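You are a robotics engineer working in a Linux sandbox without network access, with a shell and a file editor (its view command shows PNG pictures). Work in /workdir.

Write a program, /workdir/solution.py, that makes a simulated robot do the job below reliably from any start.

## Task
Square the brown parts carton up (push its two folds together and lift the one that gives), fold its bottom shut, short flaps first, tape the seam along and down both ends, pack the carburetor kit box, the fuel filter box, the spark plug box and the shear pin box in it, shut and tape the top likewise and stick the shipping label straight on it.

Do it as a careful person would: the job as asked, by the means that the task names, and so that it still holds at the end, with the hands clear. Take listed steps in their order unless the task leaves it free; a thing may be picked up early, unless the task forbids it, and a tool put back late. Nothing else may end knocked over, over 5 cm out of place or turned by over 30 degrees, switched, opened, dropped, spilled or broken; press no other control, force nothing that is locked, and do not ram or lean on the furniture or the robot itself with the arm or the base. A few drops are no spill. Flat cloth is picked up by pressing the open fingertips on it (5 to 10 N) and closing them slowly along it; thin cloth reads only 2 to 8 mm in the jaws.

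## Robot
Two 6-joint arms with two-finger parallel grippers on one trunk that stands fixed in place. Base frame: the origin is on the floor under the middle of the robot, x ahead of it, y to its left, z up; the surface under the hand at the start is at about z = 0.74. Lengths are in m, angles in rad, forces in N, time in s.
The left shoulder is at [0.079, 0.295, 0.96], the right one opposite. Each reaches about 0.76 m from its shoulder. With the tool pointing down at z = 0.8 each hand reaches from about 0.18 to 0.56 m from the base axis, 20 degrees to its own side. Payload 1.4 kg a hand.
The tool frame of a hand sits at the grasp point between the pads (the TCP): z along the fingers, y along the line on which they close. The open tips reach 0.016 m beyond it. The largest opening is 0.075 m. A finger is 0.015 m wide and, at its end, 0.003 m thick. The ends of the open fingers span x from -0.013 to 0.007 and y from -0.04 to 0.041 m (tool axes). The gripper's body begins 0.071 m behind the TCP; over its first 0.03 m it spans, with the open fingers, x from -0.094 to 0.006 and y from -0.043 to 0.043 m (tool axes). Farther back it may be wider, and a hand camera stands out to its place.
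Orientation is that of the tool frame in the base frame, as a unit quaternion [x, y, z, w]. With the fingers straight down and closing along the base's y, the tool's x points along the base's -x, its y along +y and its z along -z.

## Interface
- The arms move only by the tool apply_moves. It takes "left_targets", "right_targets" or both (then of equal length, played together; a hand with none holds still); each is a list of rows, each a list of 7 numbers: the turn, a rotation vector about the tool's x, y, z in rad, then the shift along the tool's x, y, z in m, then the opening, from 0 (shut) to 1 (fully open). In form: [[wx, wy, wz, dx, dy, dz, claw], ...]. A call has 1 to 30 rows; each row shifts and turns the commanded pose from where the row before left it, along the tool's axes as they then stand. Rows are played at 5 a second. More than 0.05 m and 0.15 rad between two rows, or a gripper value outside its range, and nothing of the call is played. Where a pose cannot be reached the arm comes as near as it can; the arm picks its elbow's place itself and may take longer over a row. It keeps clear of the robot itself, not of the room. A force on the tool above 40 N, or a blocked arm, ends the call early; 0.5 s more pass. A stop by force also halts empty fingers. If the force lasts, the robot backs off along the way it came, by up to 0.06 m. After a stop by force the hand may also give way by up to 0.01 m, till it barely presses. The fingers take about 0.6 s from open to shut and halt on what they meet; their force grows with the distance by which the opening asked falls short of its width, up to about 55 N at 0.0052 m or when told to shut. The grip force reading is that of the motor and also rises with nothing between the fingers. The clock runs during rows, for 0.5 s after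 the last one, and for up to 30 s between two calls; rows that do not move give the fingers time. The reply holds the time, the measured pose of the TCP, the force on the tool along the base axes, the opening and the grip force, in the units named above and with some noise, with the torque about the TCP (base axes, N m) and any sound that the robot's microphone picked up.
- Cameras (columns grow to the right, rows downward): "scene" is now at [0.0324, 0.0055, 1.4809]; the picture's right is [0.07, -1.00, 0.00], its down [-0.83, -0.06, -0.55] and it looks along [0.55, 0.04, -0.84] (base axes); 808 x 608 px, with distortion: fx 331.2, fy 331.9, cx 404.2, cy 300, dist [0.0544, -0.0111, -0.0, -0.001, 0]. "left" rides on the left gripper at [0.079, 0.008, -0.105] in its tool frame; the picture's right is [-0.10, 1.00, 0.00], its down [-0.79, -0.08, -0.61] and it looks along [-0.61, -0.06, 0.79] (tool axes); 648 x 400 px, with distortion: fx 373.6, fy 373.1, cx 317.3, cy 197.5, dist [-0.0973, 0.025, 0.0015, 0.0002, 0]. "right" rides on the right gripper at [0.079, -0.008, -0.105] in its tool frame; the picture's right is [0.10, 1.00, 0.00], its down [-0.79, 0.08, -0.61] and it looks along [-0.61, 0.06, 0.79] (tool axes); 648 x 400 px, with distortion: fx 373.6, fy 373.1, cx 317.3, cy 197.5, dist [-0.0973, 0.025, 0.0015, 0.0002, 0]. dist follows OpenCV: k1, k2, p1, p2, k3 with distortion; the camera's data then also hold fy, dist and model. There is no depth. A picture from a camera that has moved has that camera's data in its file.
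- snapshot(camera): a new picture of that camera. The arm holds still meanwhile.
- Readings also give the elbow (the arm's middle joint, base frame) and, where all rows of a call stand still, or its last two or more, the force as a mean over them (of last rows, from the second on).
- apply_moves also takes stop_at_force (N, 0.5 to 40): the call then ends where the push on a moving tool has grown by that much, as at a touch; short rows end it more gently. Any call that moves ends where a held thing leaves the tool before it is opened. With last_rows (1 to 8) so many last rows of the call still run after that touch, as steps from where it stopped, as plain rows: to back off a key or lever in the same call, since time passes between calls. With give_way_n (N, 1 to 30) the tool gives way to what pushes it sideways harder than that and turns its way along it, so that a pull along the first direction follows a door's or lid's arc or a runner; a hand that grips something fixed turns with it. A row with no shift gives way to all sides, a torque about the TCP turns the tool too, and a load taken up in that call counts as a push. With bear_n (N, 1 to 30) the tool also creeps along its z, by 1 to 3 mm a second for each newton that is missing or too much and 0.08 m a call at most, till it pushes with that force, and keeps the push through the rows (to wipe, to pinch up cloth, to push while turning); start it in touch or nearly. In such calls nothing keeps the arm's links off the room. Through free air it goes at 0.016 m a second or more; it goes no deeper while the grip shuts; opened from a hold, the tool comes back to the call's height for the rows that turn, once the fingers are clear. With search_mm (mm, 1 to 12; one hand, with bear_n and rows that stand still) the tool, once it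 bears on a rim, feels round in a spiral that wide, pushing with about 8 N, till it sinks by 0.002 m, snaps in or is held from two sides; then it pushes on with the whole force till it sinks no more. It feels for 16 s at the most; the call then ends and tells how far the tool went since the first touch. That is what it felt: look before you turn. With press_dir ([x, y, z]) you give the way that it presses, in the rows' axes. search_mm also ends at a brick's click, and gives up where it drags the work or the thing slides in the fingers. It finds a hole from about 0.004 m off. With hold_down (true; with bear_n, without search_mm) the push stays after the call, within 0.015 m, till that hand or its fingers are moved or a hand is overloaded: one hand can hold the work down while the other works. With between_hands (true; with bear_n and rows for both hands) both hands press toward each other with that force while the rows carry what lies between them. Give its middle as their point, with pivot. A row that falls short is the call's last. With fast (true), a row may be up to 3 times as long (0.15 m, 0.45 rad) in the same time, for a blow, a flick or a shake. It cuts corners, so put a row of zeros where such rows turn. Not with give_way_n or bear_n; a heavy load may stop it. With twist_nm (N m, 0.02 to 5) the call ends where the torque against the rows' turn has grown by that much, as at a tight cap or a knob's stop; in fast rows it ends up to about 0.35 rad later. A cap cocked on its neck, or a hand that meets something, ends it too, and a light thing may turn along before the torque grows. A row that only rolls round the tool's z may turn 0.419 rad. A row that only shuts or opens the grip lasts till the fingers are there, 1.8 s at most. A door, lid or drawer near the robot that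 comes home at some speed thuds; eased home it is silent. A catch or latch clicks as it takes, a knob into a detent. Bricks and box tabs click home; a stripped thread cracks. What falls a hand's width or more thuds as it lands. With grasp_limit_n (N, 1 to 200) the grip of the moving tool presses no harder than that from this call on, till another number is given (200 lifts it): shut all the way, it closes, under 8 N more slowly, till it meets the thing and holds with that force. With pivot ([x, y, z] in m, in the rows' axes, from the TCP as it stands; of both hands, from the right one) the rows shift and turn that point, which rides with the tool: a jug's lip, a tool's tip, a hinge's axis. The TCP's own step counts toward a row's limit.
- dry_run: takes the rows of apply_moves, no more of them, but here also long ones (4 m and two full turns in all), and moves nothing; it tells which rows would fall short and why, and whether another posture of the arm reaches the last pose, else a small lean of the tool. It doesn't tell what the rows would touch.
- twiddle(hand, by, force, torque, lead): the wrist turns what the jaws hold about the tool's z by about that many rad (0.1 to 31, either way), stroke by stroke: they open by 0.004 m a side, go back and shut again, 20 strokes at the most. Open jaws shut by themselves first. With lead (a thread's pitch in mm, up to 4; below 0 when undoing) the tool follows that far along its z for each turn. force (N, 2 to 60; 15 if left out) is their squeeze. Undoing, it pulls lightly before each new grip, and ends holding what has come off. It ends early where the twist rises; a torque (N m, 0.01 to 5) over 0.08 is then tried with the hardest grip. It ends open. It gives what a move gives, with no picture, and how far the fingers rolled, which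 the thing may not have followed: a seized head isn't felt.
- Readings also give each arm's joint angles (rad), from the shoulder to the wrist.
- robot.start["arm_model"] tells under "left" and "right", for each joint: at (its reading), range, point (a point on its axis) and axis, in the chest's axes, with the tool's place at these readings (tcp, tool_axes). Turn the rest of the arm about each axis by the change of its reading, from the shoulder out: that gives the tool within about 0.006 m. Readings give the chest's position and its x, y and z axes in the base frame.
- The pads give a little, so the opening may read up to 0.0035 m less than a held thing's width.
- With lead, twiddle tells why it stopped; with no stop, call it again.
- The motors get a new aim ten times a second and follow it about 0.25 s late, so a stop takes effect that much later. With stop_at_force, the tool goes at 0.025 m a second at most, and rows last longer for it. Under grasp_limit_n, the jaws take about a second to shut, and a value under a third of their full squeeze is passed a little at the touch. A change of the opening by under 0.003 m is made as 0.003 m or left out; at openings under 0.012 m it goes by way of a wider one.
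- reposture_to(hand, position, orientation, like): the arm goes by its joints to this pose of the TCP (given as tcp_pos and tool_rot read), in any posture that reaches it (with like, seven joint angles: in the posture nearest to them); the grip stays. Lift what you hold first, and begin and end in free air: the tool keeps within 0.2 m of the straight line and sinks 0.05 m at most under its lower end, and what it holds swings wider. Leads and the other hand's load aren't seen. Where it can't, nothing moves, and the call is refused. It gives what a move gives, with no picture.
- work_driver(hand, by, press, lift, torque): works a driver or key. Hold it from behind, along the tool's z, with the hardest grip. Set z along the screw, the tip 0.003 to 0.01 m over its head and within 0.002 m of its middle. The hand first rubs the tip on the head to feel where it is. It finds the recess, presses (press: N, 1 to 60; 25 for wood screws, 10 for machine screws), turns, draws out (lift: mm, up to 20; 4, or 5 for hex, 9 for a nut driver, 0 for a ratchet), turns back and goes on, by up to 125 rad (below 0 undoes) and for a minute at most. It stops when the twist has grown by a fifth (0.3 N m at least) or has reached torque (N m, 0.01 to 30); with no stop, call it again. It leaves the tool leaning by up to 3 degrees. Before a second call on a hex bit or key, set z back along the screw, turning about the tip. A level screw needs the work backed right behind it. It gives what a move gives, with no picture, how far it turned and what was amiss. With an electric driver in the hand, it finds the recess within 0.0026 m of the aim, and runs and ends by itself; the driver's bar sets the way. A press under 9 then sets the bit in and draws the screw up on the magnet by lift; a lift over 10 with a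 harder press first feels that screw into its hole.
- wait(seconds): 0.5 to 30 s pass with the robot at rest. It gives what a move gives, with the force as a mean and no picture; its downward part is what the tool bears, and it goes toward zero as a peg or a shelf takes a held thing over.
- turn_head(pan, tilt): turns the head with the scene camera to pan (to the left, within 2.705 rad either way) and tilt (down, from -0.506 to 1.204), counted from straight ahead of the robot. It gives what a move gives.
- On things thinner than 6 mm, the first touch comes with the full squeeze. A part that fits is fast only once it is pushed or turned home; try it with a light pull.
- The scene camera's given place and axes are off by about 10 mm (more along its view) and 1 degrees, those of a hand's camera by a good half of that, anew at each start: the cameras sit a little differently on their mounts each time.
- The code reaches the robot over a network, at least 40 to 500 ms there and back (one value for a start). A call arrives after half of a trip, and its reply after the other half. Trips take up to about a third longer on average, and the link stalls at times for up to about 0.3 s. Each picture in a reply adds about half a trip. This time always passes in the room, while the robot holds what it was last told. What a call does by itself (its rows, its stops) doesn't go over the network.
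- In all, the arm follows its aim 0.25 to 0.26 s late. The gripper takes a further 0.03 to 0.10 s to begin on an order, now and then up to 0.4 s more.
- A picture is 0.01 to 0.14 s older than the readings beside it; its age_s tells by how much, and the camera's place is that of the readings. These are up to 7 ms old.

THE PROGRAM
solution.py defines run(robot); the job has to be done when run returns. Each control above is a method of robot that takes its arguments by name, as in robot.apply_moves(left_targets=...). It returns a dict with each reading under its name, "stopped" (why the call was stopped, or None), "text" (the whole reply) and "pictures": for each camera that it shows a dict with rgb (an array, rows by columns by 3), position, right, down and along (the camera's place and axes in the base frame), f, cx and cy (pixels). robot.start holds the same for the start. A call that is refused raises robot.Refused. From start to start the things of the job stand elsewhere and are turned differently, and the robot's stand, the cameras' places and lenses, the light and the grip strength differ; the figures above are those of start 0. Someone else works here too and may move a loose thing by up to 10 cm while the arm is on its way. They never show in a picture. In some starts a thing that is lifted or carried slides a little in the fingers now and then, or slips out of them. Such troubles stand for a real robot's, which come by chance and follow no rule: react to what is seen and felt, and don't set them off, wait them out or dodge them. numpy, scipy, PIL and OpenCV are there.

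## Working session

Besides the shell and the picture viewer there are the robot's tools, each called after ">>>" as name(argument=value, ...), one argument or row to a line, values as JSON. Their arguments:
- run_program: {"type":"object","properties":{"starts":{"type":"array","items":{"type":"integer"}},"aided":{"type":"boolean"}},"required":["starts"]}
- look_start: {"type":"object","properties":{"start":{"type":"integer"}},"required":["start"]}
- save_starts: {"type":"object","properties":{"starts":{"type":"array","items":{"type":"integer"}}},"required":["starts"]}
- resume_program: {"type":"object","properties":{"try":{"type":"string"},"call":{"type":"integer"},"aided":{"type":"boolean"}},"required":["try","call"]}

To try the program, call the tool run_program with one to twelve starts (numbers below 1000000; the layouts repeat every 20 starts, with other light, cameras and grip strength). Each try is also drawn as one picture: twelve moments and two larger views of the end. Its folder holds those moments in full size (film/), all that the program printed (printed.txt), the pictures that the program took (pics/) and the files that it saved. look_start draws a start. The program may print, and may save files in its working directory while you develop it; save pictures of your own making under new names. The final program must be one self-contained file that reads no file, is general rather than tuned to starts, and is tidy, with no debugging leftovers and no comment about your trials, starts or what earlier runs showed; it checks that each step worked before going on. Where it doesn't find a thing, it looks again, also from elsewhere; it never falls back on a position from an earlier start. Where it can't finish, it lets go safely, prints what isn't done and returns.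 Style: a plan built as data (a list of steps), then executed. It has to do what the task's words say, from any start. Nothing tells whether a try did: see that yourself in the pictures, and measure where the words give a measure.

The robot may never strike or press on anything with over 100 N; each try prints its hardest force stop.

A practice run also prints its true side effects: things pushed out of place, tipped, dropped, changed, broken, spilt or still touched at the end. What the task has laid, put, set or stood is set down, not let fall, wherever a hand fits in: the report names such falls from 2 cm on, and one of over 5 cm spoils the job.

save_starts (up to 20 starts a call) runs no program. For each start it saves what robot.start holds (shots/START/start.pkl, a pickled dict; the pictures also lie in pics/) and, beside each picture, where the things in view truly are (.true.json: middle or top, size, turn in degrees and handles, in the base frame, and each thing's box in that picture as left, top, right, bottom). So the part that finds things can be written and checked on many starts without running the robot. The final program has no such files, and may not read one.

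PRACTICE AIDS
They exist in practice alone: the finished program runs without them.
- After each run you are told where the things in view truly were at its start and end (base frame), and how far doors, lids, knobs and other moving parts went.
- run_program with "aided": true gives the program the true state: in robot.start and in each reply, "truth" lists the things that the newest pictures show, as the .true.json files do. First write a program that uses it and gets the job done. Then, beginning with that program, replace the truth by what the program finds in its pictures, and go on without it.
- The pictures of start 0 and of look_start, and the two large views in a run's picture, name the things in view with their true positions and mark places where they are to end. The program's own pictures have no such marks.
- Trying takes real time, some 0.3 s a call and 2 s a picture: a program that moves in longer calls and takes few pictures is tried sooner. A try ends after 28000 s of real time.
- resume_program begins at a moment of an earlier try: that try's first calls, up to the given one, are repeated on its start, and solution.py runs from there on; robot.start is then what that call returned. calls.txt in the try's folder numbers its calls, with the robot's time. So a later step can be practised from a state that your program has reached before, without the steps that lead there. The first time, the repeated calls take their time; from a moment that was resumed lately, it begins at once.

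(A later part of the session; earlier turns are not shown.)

View /workdir/pics/a.png

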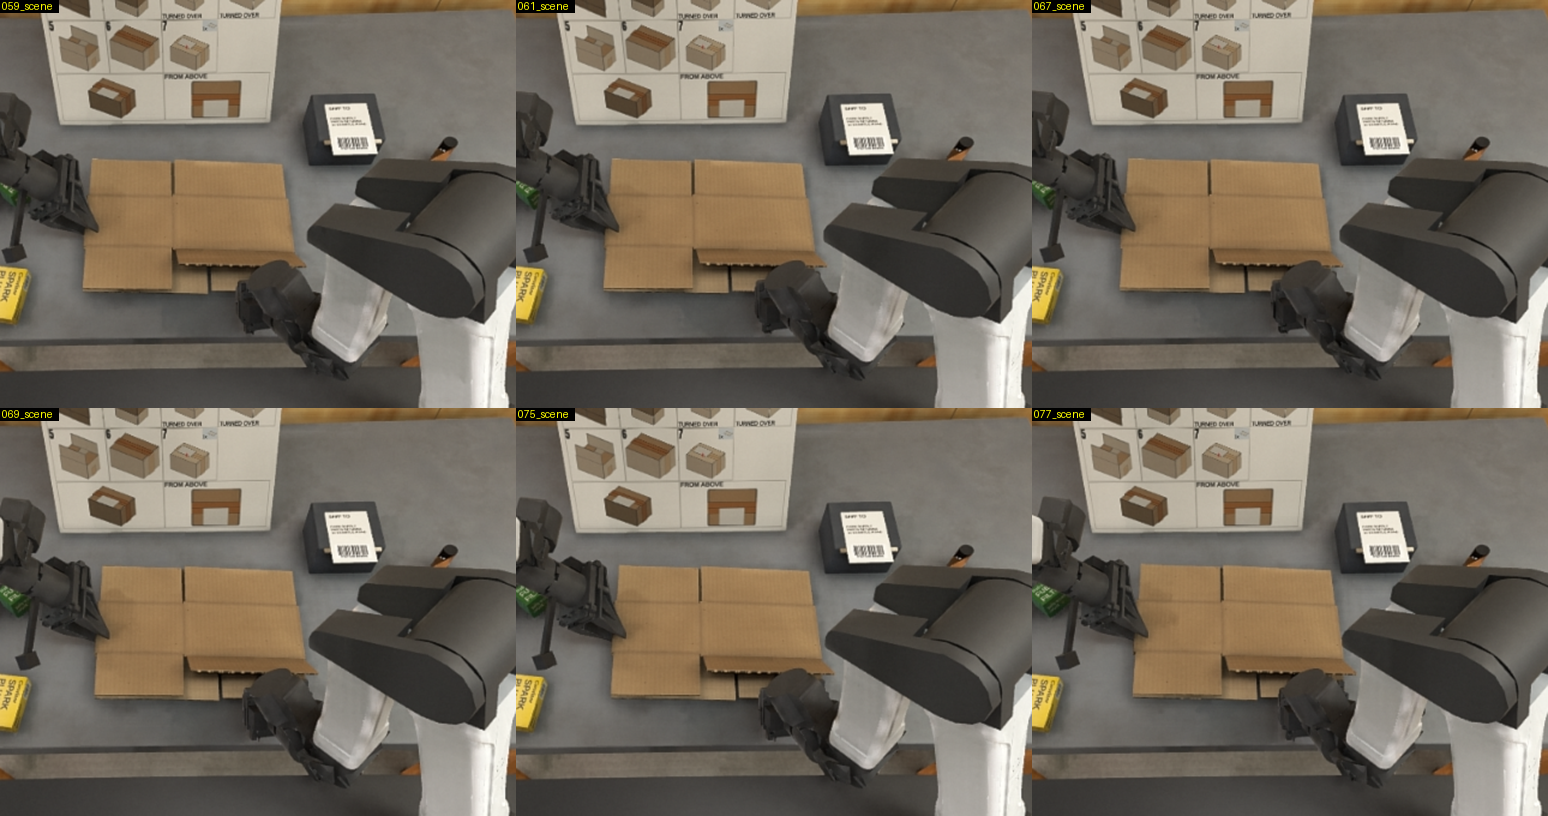

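```bash
cd /workdir; ls; cat solution.py
```

```text
__pycache__
dev
pics
runs
shots
solution.py
start0
import sys; sys.path.insert(0,'/workdir/dev')
from geo import *
def run(robot):
    b=Bot(robot); L,R=b.L,b.R
    C,W=cframe(b); PL=tip(L); RL=L.Rm
    RP=C@blade(15,45,X+.4*Z,-Y); Q=W(-.112,-.215,0)
    b.via(R,[at(W(-.14,-.22,.12),RP,0),at(W(-.128,-.215,.03),RP,0)],tag='pin')
    b.via(R,[at(Q+Z*.015,RP),at(Q,RP),press(R,Q+Z*.004,RP,(0,0,-15))],step=.01,tag='pin'); b.snap('right')
    PR=tip(R); RL2=C@blade(-90,40,A(0,-.87,.5),-X); pl=A(0,-.0375*np.sign(RL2[:,1]@A(0,-.87,.5)),.016); bl=-.02
    b.via(L,[at(PL+Z*.01,RL),at(PL+A(0,.05,.08),RL),at(W(bl,.135,.06),RL2,1,pl),at(W(bl,.135,.03),RL2,1,pl)],tag='over')
    b.via(L,[at(W(bl,.135,-.012),RL2,1,pl),at(W(bl,.135,-.010),RL2,1,pl)],step=.01,tag='down')
    z0=where(L,pl)[2]-.74
    b.via(L,[at(W(bl,.11,z0-.005),RL2,1,pl),press(L,W(bl,.11,z0),RL2,C@A(0,-6,-3),1,pl)],step=.006,tag='slide')
    a1=(C.T@(where(L,pl)-W(0,0,0)))[1]; b.log(z0,a1); H=W(bl,a1-.21,z0)
    hold=lambda F:press(R,PR,RP,A(-.6*F[0],-.6*F[1],-15))
    sweep(b,L,pl,RL2,H,C[:,1],Z,.21,60,4,2,lead=15,g=1,other=hold,n=14)
    b.move(L=[at(W(.02,-.03,.13),RL2,1,pl),at(W(.03,-.075,.115),RL2,0)],R=[hold(A(0,-1,0))],step=.01,tag='lower'); b.snap('scene')
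    H=W(.03,-.105,.004)
    for goal in (120,145,165):
        sweep(b,L,TIP,RL2,H,C[:,1],Z,.115,goal,0,3,lead=15,g=0,other=lambda F:hold(F*.7),n=5); b.snap('scene')
        a=rad(goal)
        b.move(L=[at(H+C@A(0,.115*math.cos(k),.115*math.sin(k)),RL2,0) for k in np.linspace(a-.2,.8,6)],R=[hold(A(0,0,0))],step=.015,tag='back'); b.snap('scene')
```

```bash
cd /workdir; cat dev/lib.py; cat dev/geo.py
```

```text
import math,time,pickle,json,os
import numpy as np, cv2
from scipy.spatial.transform import Rotation as Rot
np.set_printoptions(precision=4,suppress=True,linewidth=170)
A=lambda *a: np.array(a,float)
X,Y,Z=np.eye(3)
rad=math.radians; deg=math.degrees
def unit(v): v=np.asarray(v,float); return v/np.linalg.norm(v)
def rot(v): return Rot.from_rotvec(v).as_matrix()
def rotvec(R): return Rot.from_matrix(R).as_rotvec()
def Rz(a): return rot(Z*a)
def frame(z,x):
    z=unit(z); x=unit(np.asarray(x,float)-z*np.dot(x,z)); return np.c_[x,np.cross(z,x),z]
DOWN=frame(-Z,-X)
LO=A(-2.583,-1.536,.035,-1.536,.035,-2.059); HI=A(3.019,2.059,3.054,1.536,3.107,2.059)
def _rx(a): c,s=math.cos(a),math.sin(a); return np.array([[1,0,0],[0,c,-s],[0,s,c]])
def _ry(a): c,s=math.cos(a),math.sin(a); return np.array([[c,0,s],[0,1,0],[-s,0,c]])
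def _rz(a): c,s=math.cos(a),math.sin(a); return np.array([[c,-s,0],[s,c,0],[0,0,1]])
T0=np.array([[0,0,1],[0,1,0],[-1,0,0.]])
def fk(side,q):
    """side +1 left, -1 right. returns tcp, R, joint points, axes"""
    R=_rz(-side*q[0]); p=A(.06,side*.3,.96); P=[p]; Ax=[-side*Z]
    p=p+R@A(.02,0,0); P.append(p); Ax.append(R[:,1]); R=R@_ry(q[1])
    p=p+R@A(0,0,.264); P.append(p); Ax.append(R[:,1]); R=R@_ry(q[2]-math.pi/2)
    p=p+R@A(.245,0,.06); P.append(p); Ax.append(R[:,1]); R=R@_ry(q[3])
    p=p+R@A(.074,0,0); P.append(p); Ax.append(side*R[:,2]); R=R@_rz(side*(q[4]-math.pi/2))
    P.append(p); Ax.append(-side*R[:,0]); R=R@_rx(-side*q[5])
    return p+R@A(.1663,0,-.044),R@T0,np.array(P),np.array(Ax)
def ik_all(side,p,R):
    """closed form; list of joint vectors (not limited)"""
    w=p-R@A(.044,0,.1663); d=w-A(.06,side*.3,.96); out=[]
    yaw=math.atan2(d[1],d[0]); r=math.hypot(d[0],d[1])-.02; h=d[2]
    M=_rz(-yaw)@R@T0.T
    psi=math.asin(max(-1,min(1,M[1,0]))); pitch=math.atan2(-M[2,0],M[0,0])
    for pitch in (pitch,):
        N=_rz(-psi)@_ry(-pitch)@M; roll=math.atan2(N[2,1],N[1,1])
        a=r-.074*math.cos(pitch); b=h+.074*math.sin(pitch)
        L1=.264;L2=math.hypot(.245,.06);D=math.hypot(a,b)
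        c=(D*D-L1*L1-L2*L2)/(2*L1*L2)
        if abs(c)>1: continue
        e=math.acos(c); q2=math.atan2(a,b)-math.atan2(L2*math.sin(e),L1+L2*math.cos(e))
        q3=e+math.atan2(.06,.245)
        q4=pitch-q2-(q3-math.pi/2); q4=(q4+math.pi)%(2*math.pi)-math.pi
        out.append(A(-side*yaw,q2,q3,q4,math.pi/2+side*psi,-side*roll))
    return out
def ik(side,p,R):
    s=ik_all(side,p,R); return s[0] if s else None
def margin(side,p,R):
    q=ik(side,p,R)
    if q is None: return -1.
    lo=LO.copy(); lo[2]=.3
    return float(min((q-lo).min(),(HI-q).min()))
class Hand:
    def __init__(s,name,side): s.name=name; s.side=side; s.grip=1.
class Bot:
    def __init__(s,robot):
        s.robot=robot; s.L=Hand('left',1); s.R=Hand('right',-1); s.n=0; s.truth={}
        s.logf=open('log.txt','a'); s.read(robot.start,True)
        for h in (s.L,s.R): h.grip=min(1.,h.open/.075) if h.force_grip<5 else 0.
        s.states={}
        if s.t>0:
            import glob
            best=None
            for f in sorted(glob.glob('/workdir/runs/*/state.pkl'))[::-1]:
                try: st=pickle.load(open(f,'rb'))
                except Exception: continue
                for t,v in st.items():
                    d=abs(t-s.t)*.001+np.linalg.norm(v['p'][0]-s.L.p)+np.linalg.norm(v['p'][1]-s.R.p)
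                    if best is None or d<best[0]-1e-9: best=(d,v,f,t)
            if best and best[0]<.004:
                for h,c in zip((s.L,s.R),best[1]['c']): h.cp,h.cR,h.grip=c
                s.mem=best[1].get('mem',{}); s.truth={**best[1].get('truth',{}),**s.truth}
                s.log('resumed',best[2],best[3],s.t,round(best[0],4))
            else: s.log('NO STATE FOUND')
    mem={}
    def keep(s):
        s.states[s.t]=dict(p=(s.L.p,s.R.p),c=[(h.cp,h.cR,h.grip) for h in (s.L,s.R)],mem=dict(s.mem),truth=dict(s.truth))
        pickle.dump(s.states,open('state.pkl','wb'))
    def log(s,*a): print(*a,file=s.logf,flush=True)
    def read(s,r,sync=False):
        s.last=r
        if r.get('truth'): s.truth.update({t['name'].replace('brown parts ',''):t for t in r['truth']})
        if 'left_tcp_pos' not in r: return r
        s.t=r['t']
        for h in (s.L,s.R):
            n=h.name; h.p=np.array(r[n+'_tcp_pos']); h.Rm=Rot.from_quat(r[n+'_tool_rot']).as_matrix()
            h.F=np.array(r[n+'_force']); h.T=np.array(r[n+'_ft_torque']); h.open=r[n+'_opening']; h.force_grip=r[n+'_grasp_force']
            h.q=np.delete(r[n+'_joint angles'],2)
            if sync: h.cp,h.cR=h.p.copy(),h.Rm.copy()
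        return r
    def extra(s,r):
        std=('t:','left_','right_','chest','head pan','left joints allow','right joints allow','stops so far','stopped in')
        return ' | '.join(l for l in r['text'].split('\n') if not l.startswith(std))
    def path(s,h,wps,step,turn,n_min=None):
        p,R,g=h.cp,h.cR,h.grip; segs=[]
        for w in wps:
            p1=p if w[0] is None else np.asarray(w[0],float); R1=R if len(w)<2 or w[1] is None else w[1]; g1=g if len(w)<3 or w[2] is None else w[2]
            n=max(1,math.ceil(np.linalg.norm(p1-p)/step-1e-6),math.ceil(np.linalg.norm(rotvec(R.T@R1))/turn-1e-6))
            segs.append([p,R,p1,R1,g1,n]); p,R,g=p1,R1,g1
        return segs
    def move(s,L=None,R=None,step=.03,turn=.12,tag='',**kw):
        """L,R: lists of (p,R,grip) waypoints."""
        job={h:s.path(h,w,step,turn) for h,w in ((s.L,L),(s.R,R)) if w}
        if len(job)==2 and len(job[s.L])==len(job[s.R]):
            for a,b in zip(job[s.L],job[s.R]): a[5]=b[5]=max(a[5],b[5])
        poses={}
        for h,segs in job.items():
            poses[h]=[]
            for p,Ra,p1,R1,g,n in segs:
                w=rotvec(Ra.T@R1)
                poses[h]+=[(p+(p1-p)*k/n,Ra@rot(w*k/n),g) for k in range(1,n+1)]
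        N=max(len(v) for v in poses.values())
        for v in poses.values(): v+=[v[-1]]*(N-len(v))
        for i in range(0,N,30):
            args={}
            for h,v in poses.items():
                rows=[]
                for p,Rr,g in v[i:i+30]:
                    rows.append([*rotvec(h.cR.T@Rr),*(h.cR.T@(p-h.cp)),float(g)]); h.cp,h.cR,h.grip=p,Rr,g
                args[h.name+'_targets']=[[float(x) for x in r] for r in rows]
            r=s.read(s.robot.apply_moves(**args,**kw)); s.n+=1
            s.report(tag,poses.keys(),r)
            for h in poses:
                if r['stopped'] or any(k.startswith(h.name+' hand out of reach') for k in r) or any(k in kw for k in('bear_n','give_way_n')): h.cp,h.cR=h.p.copy(),h.Rm.copy()
            s.keep()
            if r['stopped'] or any('hand out of reach' in k for k in r): break
        return r
    def report(s,tag,hands,r):
        I=lambda v:','.join(str(int(round(x))) for x in v)
        s.log(f'#{s.n} {tag}',*[f'{h.name[0].upper()} {I(h.p*1e3)} e{I((h.p-h.cp)*1e3)} F{I(h.F)} o{h.open*1e3:.0f}' for h in hands],(r['stopped'] or '')[:90],s.extra(r)[:200],'|',s.cstr())
    def go(s,h,p=None,R=None,g=None,**kw):
        return s.move(**{'L' if h is s.L else 'R':[(p,R,g)]},**kw)
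    def via(s,h,wps,**kw): return s.move(**{'L' if h is s.L else 'R':wps},**kw)
    def repost(s,h,p,R,tag=''):
        q=ik(h.side,p,R); kw={} if q is None else dict(like=[float(x) for x in np.insert(q,2,0)])
        r=s.read(s.robot.reposture_to(hand=h.name,position=[float(x) for x in p],orientation=[float(x) for x in Rot.from_matrix(R).as_quat()],**kw)); s.n+=1
        h.cp,h.cR=np.array(p,float),R; s.report('repost '+tag,[h],r); s.keep(); return r
    def wait(s,t=.5):
        r=s.read(s.robot.wait(seconds=t)); s.n+=1; s.report('wait',[s.L,s.R],r); s.keep(); return r
    def head(s,pan,tilt): s.n+=1; return s.read(s.robot.turn_head(pan=pan,tilt=tilt))
    def snap(s,cam='scene',tag=''):
        r=s.read(s.robot.snapshot(camera=cam)); s.n+=1; pic=r['pictures'][cam]
        s.log(f'#{s.n} snap {cam} {tag}',s.cstr()); s.keep()
        pickle.dump(dict(pic=pic,truth=r.get('truth'),L=(s.L.p,s.L.Rm,s.L.q,s.L.open),R=(s.R.p,s.R.Rm,s.R.q,s.R.open)),open(f'snap_{s.n:03d}_{cam}_{tag}.pkl','wb'))
        return pic
    def cstr(s):
        out=[]
        for t in s.last.get('truth') or []:
            n=t['name']
            if n=='brown parts carton': out.append(f"C{[round(x*1e3) for x in t['centre']]}y{t['yaw']:.0f}t{t['tilt']}".replace(' ',''))
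            elif 'now' in t and abs(t['now'])>1.5 and 'back wall' not in n: out.append(f"{''.join(w[0] for w in n.split()[3:])}{t['now']:.{int(abs(t['now'])<10)}f}")
        return ' '.join(sorted(out))
CAM={1:A(.079,.008,-.105),-1:A(.079,-.008,-.105)}
def look_pose(side,target,dist,along,up_hint):
    """tool pose that puts the camera at dist from the target, looking along 'along'"""
    al=unit(A(-.61,-.06*side,.79)); dn=unit(A(-.79,-.08*side,-.61))
    Ct=frame(al,dn); Cw=frame(along,up_hint); R=Cw@Ct.T
    return np.asarray(target)-unit(along)*dist-R@CAM[side],R
def project(pic,P):
    P=np.atleast_2d(P)-pic['position']; x=P@pic['right'];y=P@pic['down'];z=P@pic['along']
    x=x/z;y=y/z;k1,k2,p1,p2,k3=pic['dist'];r2=x*x+y*y;f=1+k1*r2+k2*r2*r2+k3*r2**3
    return np.c_[pic['cx']+pic['f']*(x*f+2*p1*x*y+p2*(r2+2*x*x)),pic['cy']+pic['fy']*(y*f+p1*(r2+2*y*y)+2*p2*x*y)]
def rays(pic,uv):
    K=np.array([[pic['f'],0,pic['cx']],[0,pic['fy'],pic['cy']],[0,0,1]])
    n=cv2.undistortPoints(np.asarray(uv,float).reshape(-1,1,2),K,np.array(pic['dist'],float)).reshape(-1,2)
    return n[:,:1]*pic['right']+n[:,1:]*pic['down']+pic['along']
def on_plane(pic,uv,z):
    d=rays(pic,uv); return pic['position']+d*((z-pic['position'][2])/d[:,2:])

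def tipto(P,R): return np.asarray(P)-R[:,2]*.016
def tip(h): return h.p+h.Rm[:,2]*.016
KJ=A(80,80,80,10,10,10)
def jac(side,q,point=None):
    p,R,P,Ax=fk(side,q); pt=p if point is None else point
    return np.vstack([np.cross(Ax,pt-P).T,Ax.T])
def loaded(side,p,R,F,at=None,M=(0,0,0)):
    """command pose under which the hand rests at (p,R) while it exerts force F at point 'at' (default: tip)"""
    q=ik(side,p,R); at=p+R[:,2]*.016 if at is None else at
    dq=jac(side,q,at).T@np.r_[F,M]/KJ
    return fk(side,q+dq)[:2]
def felt(h,at=None):
    q=ik(h.side,h.p,h.Rm); tau=(ik(h.side,h.cp,h.cR)-q)*KJ
    w=1/A(.4,1,.8,.08,.08,.06); J=jac(h.side,q,tip(h) if at is None else at)[:3]
    return np.linalg.lstsq(J.T*w[:,None],tau*w,rcond=None)[0]
def aim(head,tilt,x):
    """tool pointing 'tilt' deg from straight down toward heading 'head' deg, tool x as near to x as it can be"""
    h,t=rad(head),rad(tilt)
    return frame(A(math.sin(t)*math.cos(h),math.sin(t)*math.sin(h),-math.cos(t)),x)
TIP=A(0,0,.016)
def press(h,P,R,F,g=None,pt=TIP):
    """waypoint: tool point pt rests at P, pushing with F"""
    return (*loaded(h.side,P-R@pt,R,np.asarray(F,float),at=P),g)
def at(P,R,g=None,pt=TIP): return (P-R@pt,R,g)
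def where(h,pt=TIP): return h.p+h.Rm@pt
def blade(head,tilt,n,xs):
    """tool z by heading and tilt, closing direction as near to n as it can be, x on the side of xs"""
    z=aim(head,tilt,X+.3*Y)[:,2]; x=np.cross(n,z); return frame(z,x*np.sign(x@xs))
def cframe(b):
    t=b.truth['carton']; c=A(*t['centre']); C=Rz(rad(t['yaw']+90)); c[2]=.74
    return C,lambda bb,a,z: c+C@A(bb,a,z)
def sweep(b,h,pt,R,H,e0,e1,r,goal,Fr,Ft,lead=12,g=None,other=None,tag='sw',step=.01,n=14):
    """closed-loop arc about H; other(F) gives the other hand's waypoint"""
    for i in range(n):
        d=where(h,pt)-H; ph=deg(math.atan2(d@e1,d@e0))
        if ph>goal-2: return True
        if i and ph-last<.4*lead: Ft=min(Ft+1,14)
        last=ph
        a=rad(min(ph+lead,goal+2)); m=(a+rad(ph))/2
        er=lambda a:math.cos(a)*e0+math.sin(a)*e1
        F=Ft*er(m+math.pi/2)-Fr*er(m)
        job={h.name[0].upper():[press(h,H+r*er(a),R,F,g,pt)]}
        if other: job['R' if h is b.L else 'L']=[other(F)]
        b.move(**job,step=step,tag=tag)
        d=where(h,pt)-H; b.log('    felt',felt(h,where(h,pt)).round(1),Ft,round(deg(math.atan2(d@e1,d@e0))),round(math.hypot(d@e0,d@e1)*1e3))
    return False
import sys; sys.path.insert(0,'/workdir/dev')
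from lib import *
def _line(a,b,r,n): return [(*(A(*a)+(A(*b)-A(*a))*k/max(1,n-1)),r) for k in range(n)]
def hand_balls(o):
    B=[]
    for s in (-1,1):
        for z in (.0145,.008,0,-.01,-.02,-.032,-.045,-.056):
            th=.003+(.016-z)*.33; r=min(th,.024)/2
            x0=np.interp(-z,[-.016,.02,.035,.045,.06],[-.005,-.04,-.06,-.094,-.094])
            n=max(2,int((.006-x0)/max(.006,r*1.5)))
            B+=_line((x0+r,s*(o/2+r),z),(.006-r,s*(o/2+r),z),r,n)
    nf=len(B)
    for y in (-.03,0,.03): B+=_line((-.08,y,-.085),(-.008,y,-.085),.016,4)
    B+=_line((-.044,0,-.11),(-.044,0,-.166),.031,3)
    B+=_line((.01,0,-.105),(.07,0,-.125),.009,4)+[(.088,0,-.12,.018)]
    return np.array(B),nf
_H={}
def balls(side,p,R,o=0.):
    """spheres (x,y,z,r) of a whole arm, or None; second value: number that belong to the fingers"""
    q=ik(side,p,R)
    if q is None: return None,0
    key=round(o,3)
    if key not in _H: _H[key]=hand_balls(o)
    H,nf=_H[key]; _,_,P,Ax=fk(side,q)
    B=[np.c_[p+H[:,:3]@R.T,H[:,3]]]
    up=side*Ax[4]; f=unit(P[4]-P[3])
    B.append(np.array(_line(P[4]-up*.0,P[4]+up*.055,.032,3)+_line(P[3],P[4]+up*.04,.032,3)))
    n=np.cross(Ax[2],unit(P[3]-P[2]))
    B.append(np.array(_line(P[3],P[2]-n*.055,.036,8)+_line(P[2],P[1],.042,7)+[(*P[0]-Z*.06,.05)]))
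    return np.vstack(B),nf
def gap(Ba,Bb): return float((np.linalg.norm(Ba[:,None,:3]-Bb[None,:,:3],axis=2)-Ba[:,None,3]-Bb[None,:,3]).min())
def box_gap(B,c,Rm,half):
    d=np.abs((B[:,:3]-c)@Rm)-half
    return float((np.linalg.norm(np.maximum(d,0),axis=1)+np.minimum(d.max(1),0)-B[:,3]).min())
PLATE=(A(0,0,.835),np.eye(3),A(.16,.44,.015))
def plate_gap(B): return box_gap(B[:-8],*PLATE)
def carton(c,C,al=2,flaps={}):
    """boards as name:(centre,R,half). C columns: b (toward top), a (left), up; c = middle of the front wall's outer face"""
    t=.0037; al=rad(al); u=A(0,-math.cos(al),math.sin(al)); out={}
    p0=A(0,.105,t); p1=A(0,-.105,t); p2=p1+.15*u; p3=p0+.15*u
    for n,(a,b,h) in dict(front=(p0,p1,.053),right=(p1,p2,.049),back=(p2,p3,.053),left=(p3,p0,.049)).items():
        d=unit(b-a); nrm=np.cross(d,X)*-1; m=(a+b)/2; l=np.linalg.norm(b-a)/2
        out[n]=(m+nrm*t/2,np.c_[X,d,np.cross(X,d)],A(h,l,t/2))
        for e,s in (('b',-1),('t',1)):
            f=rad(flaps.get(n[0]+e,0)); v=s*X*math.cos(f)-nrm*math.sin(f); w=nrm*math.cos(f)+s*X*math.sin(f)
            out[n[0]+e]=(m+s*X*h+v*.0375+w*t/2,np.c_[v,d,np.cross(v,d)],A(.0375,l-.003,t/2))
    return {k:(c+C@m,C@Rm,h) for k,(m,Rm,h) in out.items()}
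def check(Lp=None,Rp=None,things={},oL=0,oR=0,show=.012):
    out=[];Bs={}
    for n,side,w,o in (('L',1,Lp,oL),('R',-1,Rp,oR)):
        if w is None: continue
        B,nf=balls(side,w[0],w[1],o)
        if B is None: out.append(n+' UNREACH'); continue
        Bs[n]=B
        s=f'{n} m{margin(side,w[0],w[1]):.2f} pl{plate_gap(B)*1e3:.0f} tb{((B[nf:,2]-B[nf:,3]).min()-.74)*1e3:.0f}'
        for k,bx in things.items():
            g,gf=box_gap(B[nf:],*bx),box_gap(B[:nf],*bx)
            if g<show: s+=f' {k}:{g*1e3:.0f}'
            if gf<show/3: s+=f' {k}(f):{gf*1e3:.0f}'
        out.append(s)
    if len(Bs)==2: out.append(f"LR{gap(Bs['L'],Bs['R'])*1e3:.0f}")
    return ' | '.join(out)
def draw(Lp=None,Rp=None,things={},oL=0,oR=0,views=((180,89),(200,25),(-90,10)),size=330,span=.8,mid=(.35,0,.88)):
    ims=[]
    for az,el in views:
        e=A(math.cos(rad(az))*math.cos(rad(el)),math.sin(rad(az))*math.cos(rad(el)),math.sin(rad(el))); r=unit(np.cross(Z,e)); u=np.cross(e,r); k=size/span
        px=lambda P:np.c_[size/2+k*((P-mid)@r),size/2-k*((P-mid)@u)].astype(np.int32)
        items=[]
        for side,w,o,col in ((1,Lp,oL,(90,140,255)),(-1,Rp,oR,(255,120,100))):
            if w is None: continue
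            B,nf=balls(side,w[0],w[1],o)
            if B is not None: items+=[(b[:3]@e,'c',b,col) for b in B]
        for n,(c,Rm,h) in {**things,'plate':PLATE}.items():
            for ax in range(3):
                i,j=(ax+1)%3,(ax+2)%3; s=np.sign(Rm[:,ax]@e)
                P=np.array([c+Rm[:,ax]*h[ax]*s+Rm[:,i]*h[i]*a+Rm[:,j]*h[j]*b for a,b in((-1,-1),(1,-1),(1,1),(-1,1))])
                sh=.6+.4*abs(Rm[:,ax]@unit(A(.3,.5,.8))); col=(120,120,120) if n=='plate' else (220,170,100)
                items.append((P.mean(0)@e-(1 if n=='plate' and el>30 else 0),'p',P,tuple(int(x*sh) for x in col)))
        im=np.full((size,size,3),245,np.uint8)
        cv2.polylines(im,[px(np.array([[.2,-.5,.74],[.7,-.5,.74],[.7,.5,.74],[.2,.5,.74]]))],True,(150,150,150))
        for _,t,g,col in sorted(items,key=lambda x:x[0]):
            if t=='c': c=tuple(px(g[None,:3])[0].tolist()); cv2.circle(im,c,max(1,int(g[3]*k)),col,-1); cv2.circle(im,c,max(1,int(g[3]*k)),tuple(int(x*.7) for x in col),1)
            else: cv2.fillPoly(im,[px(g)],col); cv2.polylines(im,[px(g)],True,(60,40,0))
        ims.append(im)
    return np.hstack(ims)
def sheet(rows,f='/workdir/pics/a.png',cols=1):
    while len(rows)%cols: rows=rows+[rows[0]*0]
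    cv2.imwrite(f,np.vstack([np.hstack(rows[i:i+cols]) for i in range(0,len(rows),cols)])[...,::-1])
ROLLER=A(.229,-.037,0)
def gun_grip(tau,u=None):
    """tool pose in the gun's frame"""
    t=rad(tau); R=frame(A(math.sin(t),0,-math.cos(t)),-X)
    u=np.interp(tau,[0,15,30,45],[-.003,.015,.032,.042]) if u is None else u
    return A(u,0,-.022)-R[:,2]*.016+(A(math.tan(t)*.0,0,0)),R
def gun_frame(sig,gam):
    g=rad(gam); f=Rz(rad(sig))@X; u=f*math.sin(g)-Z*math.cos(g); v=f*math.cos(g)+Z*math.sin(g)
    return np.c_[u,v,np.cross(u,v)]
def gun_tool(P,G,grip): return P+G@(grip[0]-ROLLER),G@grip[1]
def gun_grip2(tau,u=.05):
    t=rad(tau); R=frame(A(math.sin(t),0,-math.cos(t)),X)
    return A(u,0,-.022)-R[:,2]*.016,R
GCOM=A(.11,.01,0); GW=4.5
def gun_wp(P,G,grip,F=(0,0,0),w=GW):
    p,R=gun_tool(P,G,grip); com=P+G@(GCOM-ROLLER)
    return (*loaded(-1,p,R,np.asarray(F,float)+Z*w,at=P,M=np.cross(com-P,Z*w)),0)
def gun_now(h,grip):
    G=h.Rm@grip[1].T; return h.p-G@(grip[0]-ROLLER),G
```

```bash
cd /workdir; ls runs | tail -8; ls runs/027_start8; cat dev/last; cat runs/027_start8/log.txt | cut -c1-200 | tail -40; ls shots/8 shots/8/pics
```

```text
025_start8
026_start8
027_start8
028_start8
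029_start8
030_start8
031_start8
032_start8
calls.txt
film
film.png
log.txt
pics
printed.txt
snap_017_scene_.pkl
snap_020_scene_.pkl
solution.py
state.pkl
#!/bin/bash
ls -d /workdir/runs/*/ | sort -V | tail -${1:-1} | head -1 | sed 's:/$::'
resumed /workdir/runs/026_start8/state.pkl 32.1 32.1 0.0003
#1 pin R 304,-148,784 e2,1,2 F0,0,5 o0   | C[425,70,745]y-86t2 bbf-47 lw2.0
#2 pin R 334,-145,760 e64,40,51 F-5,-3,22 o0   | C[425,70,745]y-86t2 bbf-47 lw2.0
#3 over L 423,185,811 e6,0,6 F1,-1,3 o75   | C[425,70,745]y-86t2 bbf-47 lw2.0
#4 down L 420,185,782 e3,0,16 F-3,0,7 o75   | C[425,70,745]y-86t2 bbf-47 lw2.0
#5 slide L 418,148,785 e2,7,0 F2,0,0 o75   | C[425,70,745]y-86t2 bbf-47 lw2.0
0.005732470270389034 0.09687236716600131
#6 sw L 420,143,814 e-1,17,-16 F2,5,-4 o75 R 333,-142,761 e61,26,45 F-1,-2,16 o0   | C[426,68,760]y-86t10 bbf-47 lw9.8
    felt [-0.1 -3.8  0.1] 2 9 208
#7 sw L 421,136,842 e0,17,-17 F-3,6,-2 o75 R 333,-143,761 e61,25,45 F-2,-3,14 o0   | C[426,65,773]y-86t17 bbf-47 lw17
    felt [-0.5 -3.5  0.9] 2 17 208
#8 sw L 422,126,867 e0,17,-16 F-1,5,-3 o75 R 333,-142,761 e61,25,45 F0,-2,13 o0   | C[426,61,786]y-86t25 bbf-47 lw25
    felt [-0.1 -4.   0.1] 2 24 207
#9 sw L 422,111,891 e0,14,-15 F-4,4,-1 o75 R 333,-142,761 e61,25,45 F-1,-2,13 o0   | C[427,54,799]y-86t33 bbf-47 lw33
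    felt [ 0.1 -3.3  0.4] 2 32 205
#10 sw L 423,94,908 e0,14,-18 F-4,3,-5 o75 R 333,-142,761 e61,25,45 F-3,-4,16 o0   | C[428,47,810]y-86t40 bbf-47 lw40
    felt [-0.4 -2.5  1.7] 2 39 202
#11 sw L 426,74,928 e2,11,-14 F-1,2,-3 o75 R 334,-142,762 e61,26,45 F0,-2,13 o0   | C[430,37,819]y-87t47 bbf-47 lw47
    felt [-0.3 -2.1  1.9] 2 47 201
#12 sw L 424,50,950 e-1,8,-7 F-8,3,-3 o75 R 334,-143,762 e61,27,45 F-1,-2,15 o0   | C[429,24,830]y-85t56 bbf-47 lw56
    felt [ 0.1 -1.8  0.3] 2 56 203
#13 sw L 427,22,966 e0,8,-4 F-5,3,-2 o75 R 333,-142,761 e61,28,45 F0,-2,13 o0   | C[431,10,838]y-86t65 bbf-47 lw65
    felt [-0.2 -1.7 -0.5] 2 65 203
#14 sw L 430,-6,977 e0,8,0 F-6,5,-2 o75 R 333,-143,761 e62,29,45 F0,0,13 o0   | C[433,-5,844]y-87t74 bbf-47 lw74
    felt [-0.3 -1.8 -1.2] 2 74 203
#15 sw L 432,-35,981 e0,7,2 F-10,7,-3 o75 R 332,-144,761 e61,30,45 F1,0,13 o0   | C[434,-20,847]y-87t82 bbf-47 lw82
    felt [-0.  -2.  -1.8] 2 82 202
#16 sw L 434,-64,980 e1,6,4 F-11,8,-4 o75 R 334,-144,761 e63,32,46 F0,0,15 o0   | C[435,-36,849]y93t91 bbf-47 lw91
    felt [-0.3 -1.4 -1.9] 2 90 199
#17 snap scene  C[435,-36,849]y93t91 bbf-47 lw91 rw91
#18  L 435,136,1010 e1,0,-11 F1,0,-2 o75   | C[429,61,786]y-87t25 bbf-47 lw25 rw25
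#19 wait L 435,137,1010 e1,0,-11 F0,0,-1 o75 R 334,-143,761 e63,33,46 F-1,-1,15 o0   | C[429,61,786]y-87t25 bbf-47 lw25 rw25
#20 snap scene  C[429,61,786]y-87t25 bbf-47 lw25 rw25
shots/8:
pics
start.pkl

shots/8/pics:
000_left.json
000_left.png
000_left.true.json
000_right.json
000_right.png
000_right.true.json
000_scene.json
000_scene.png
000_scene.true.json
```

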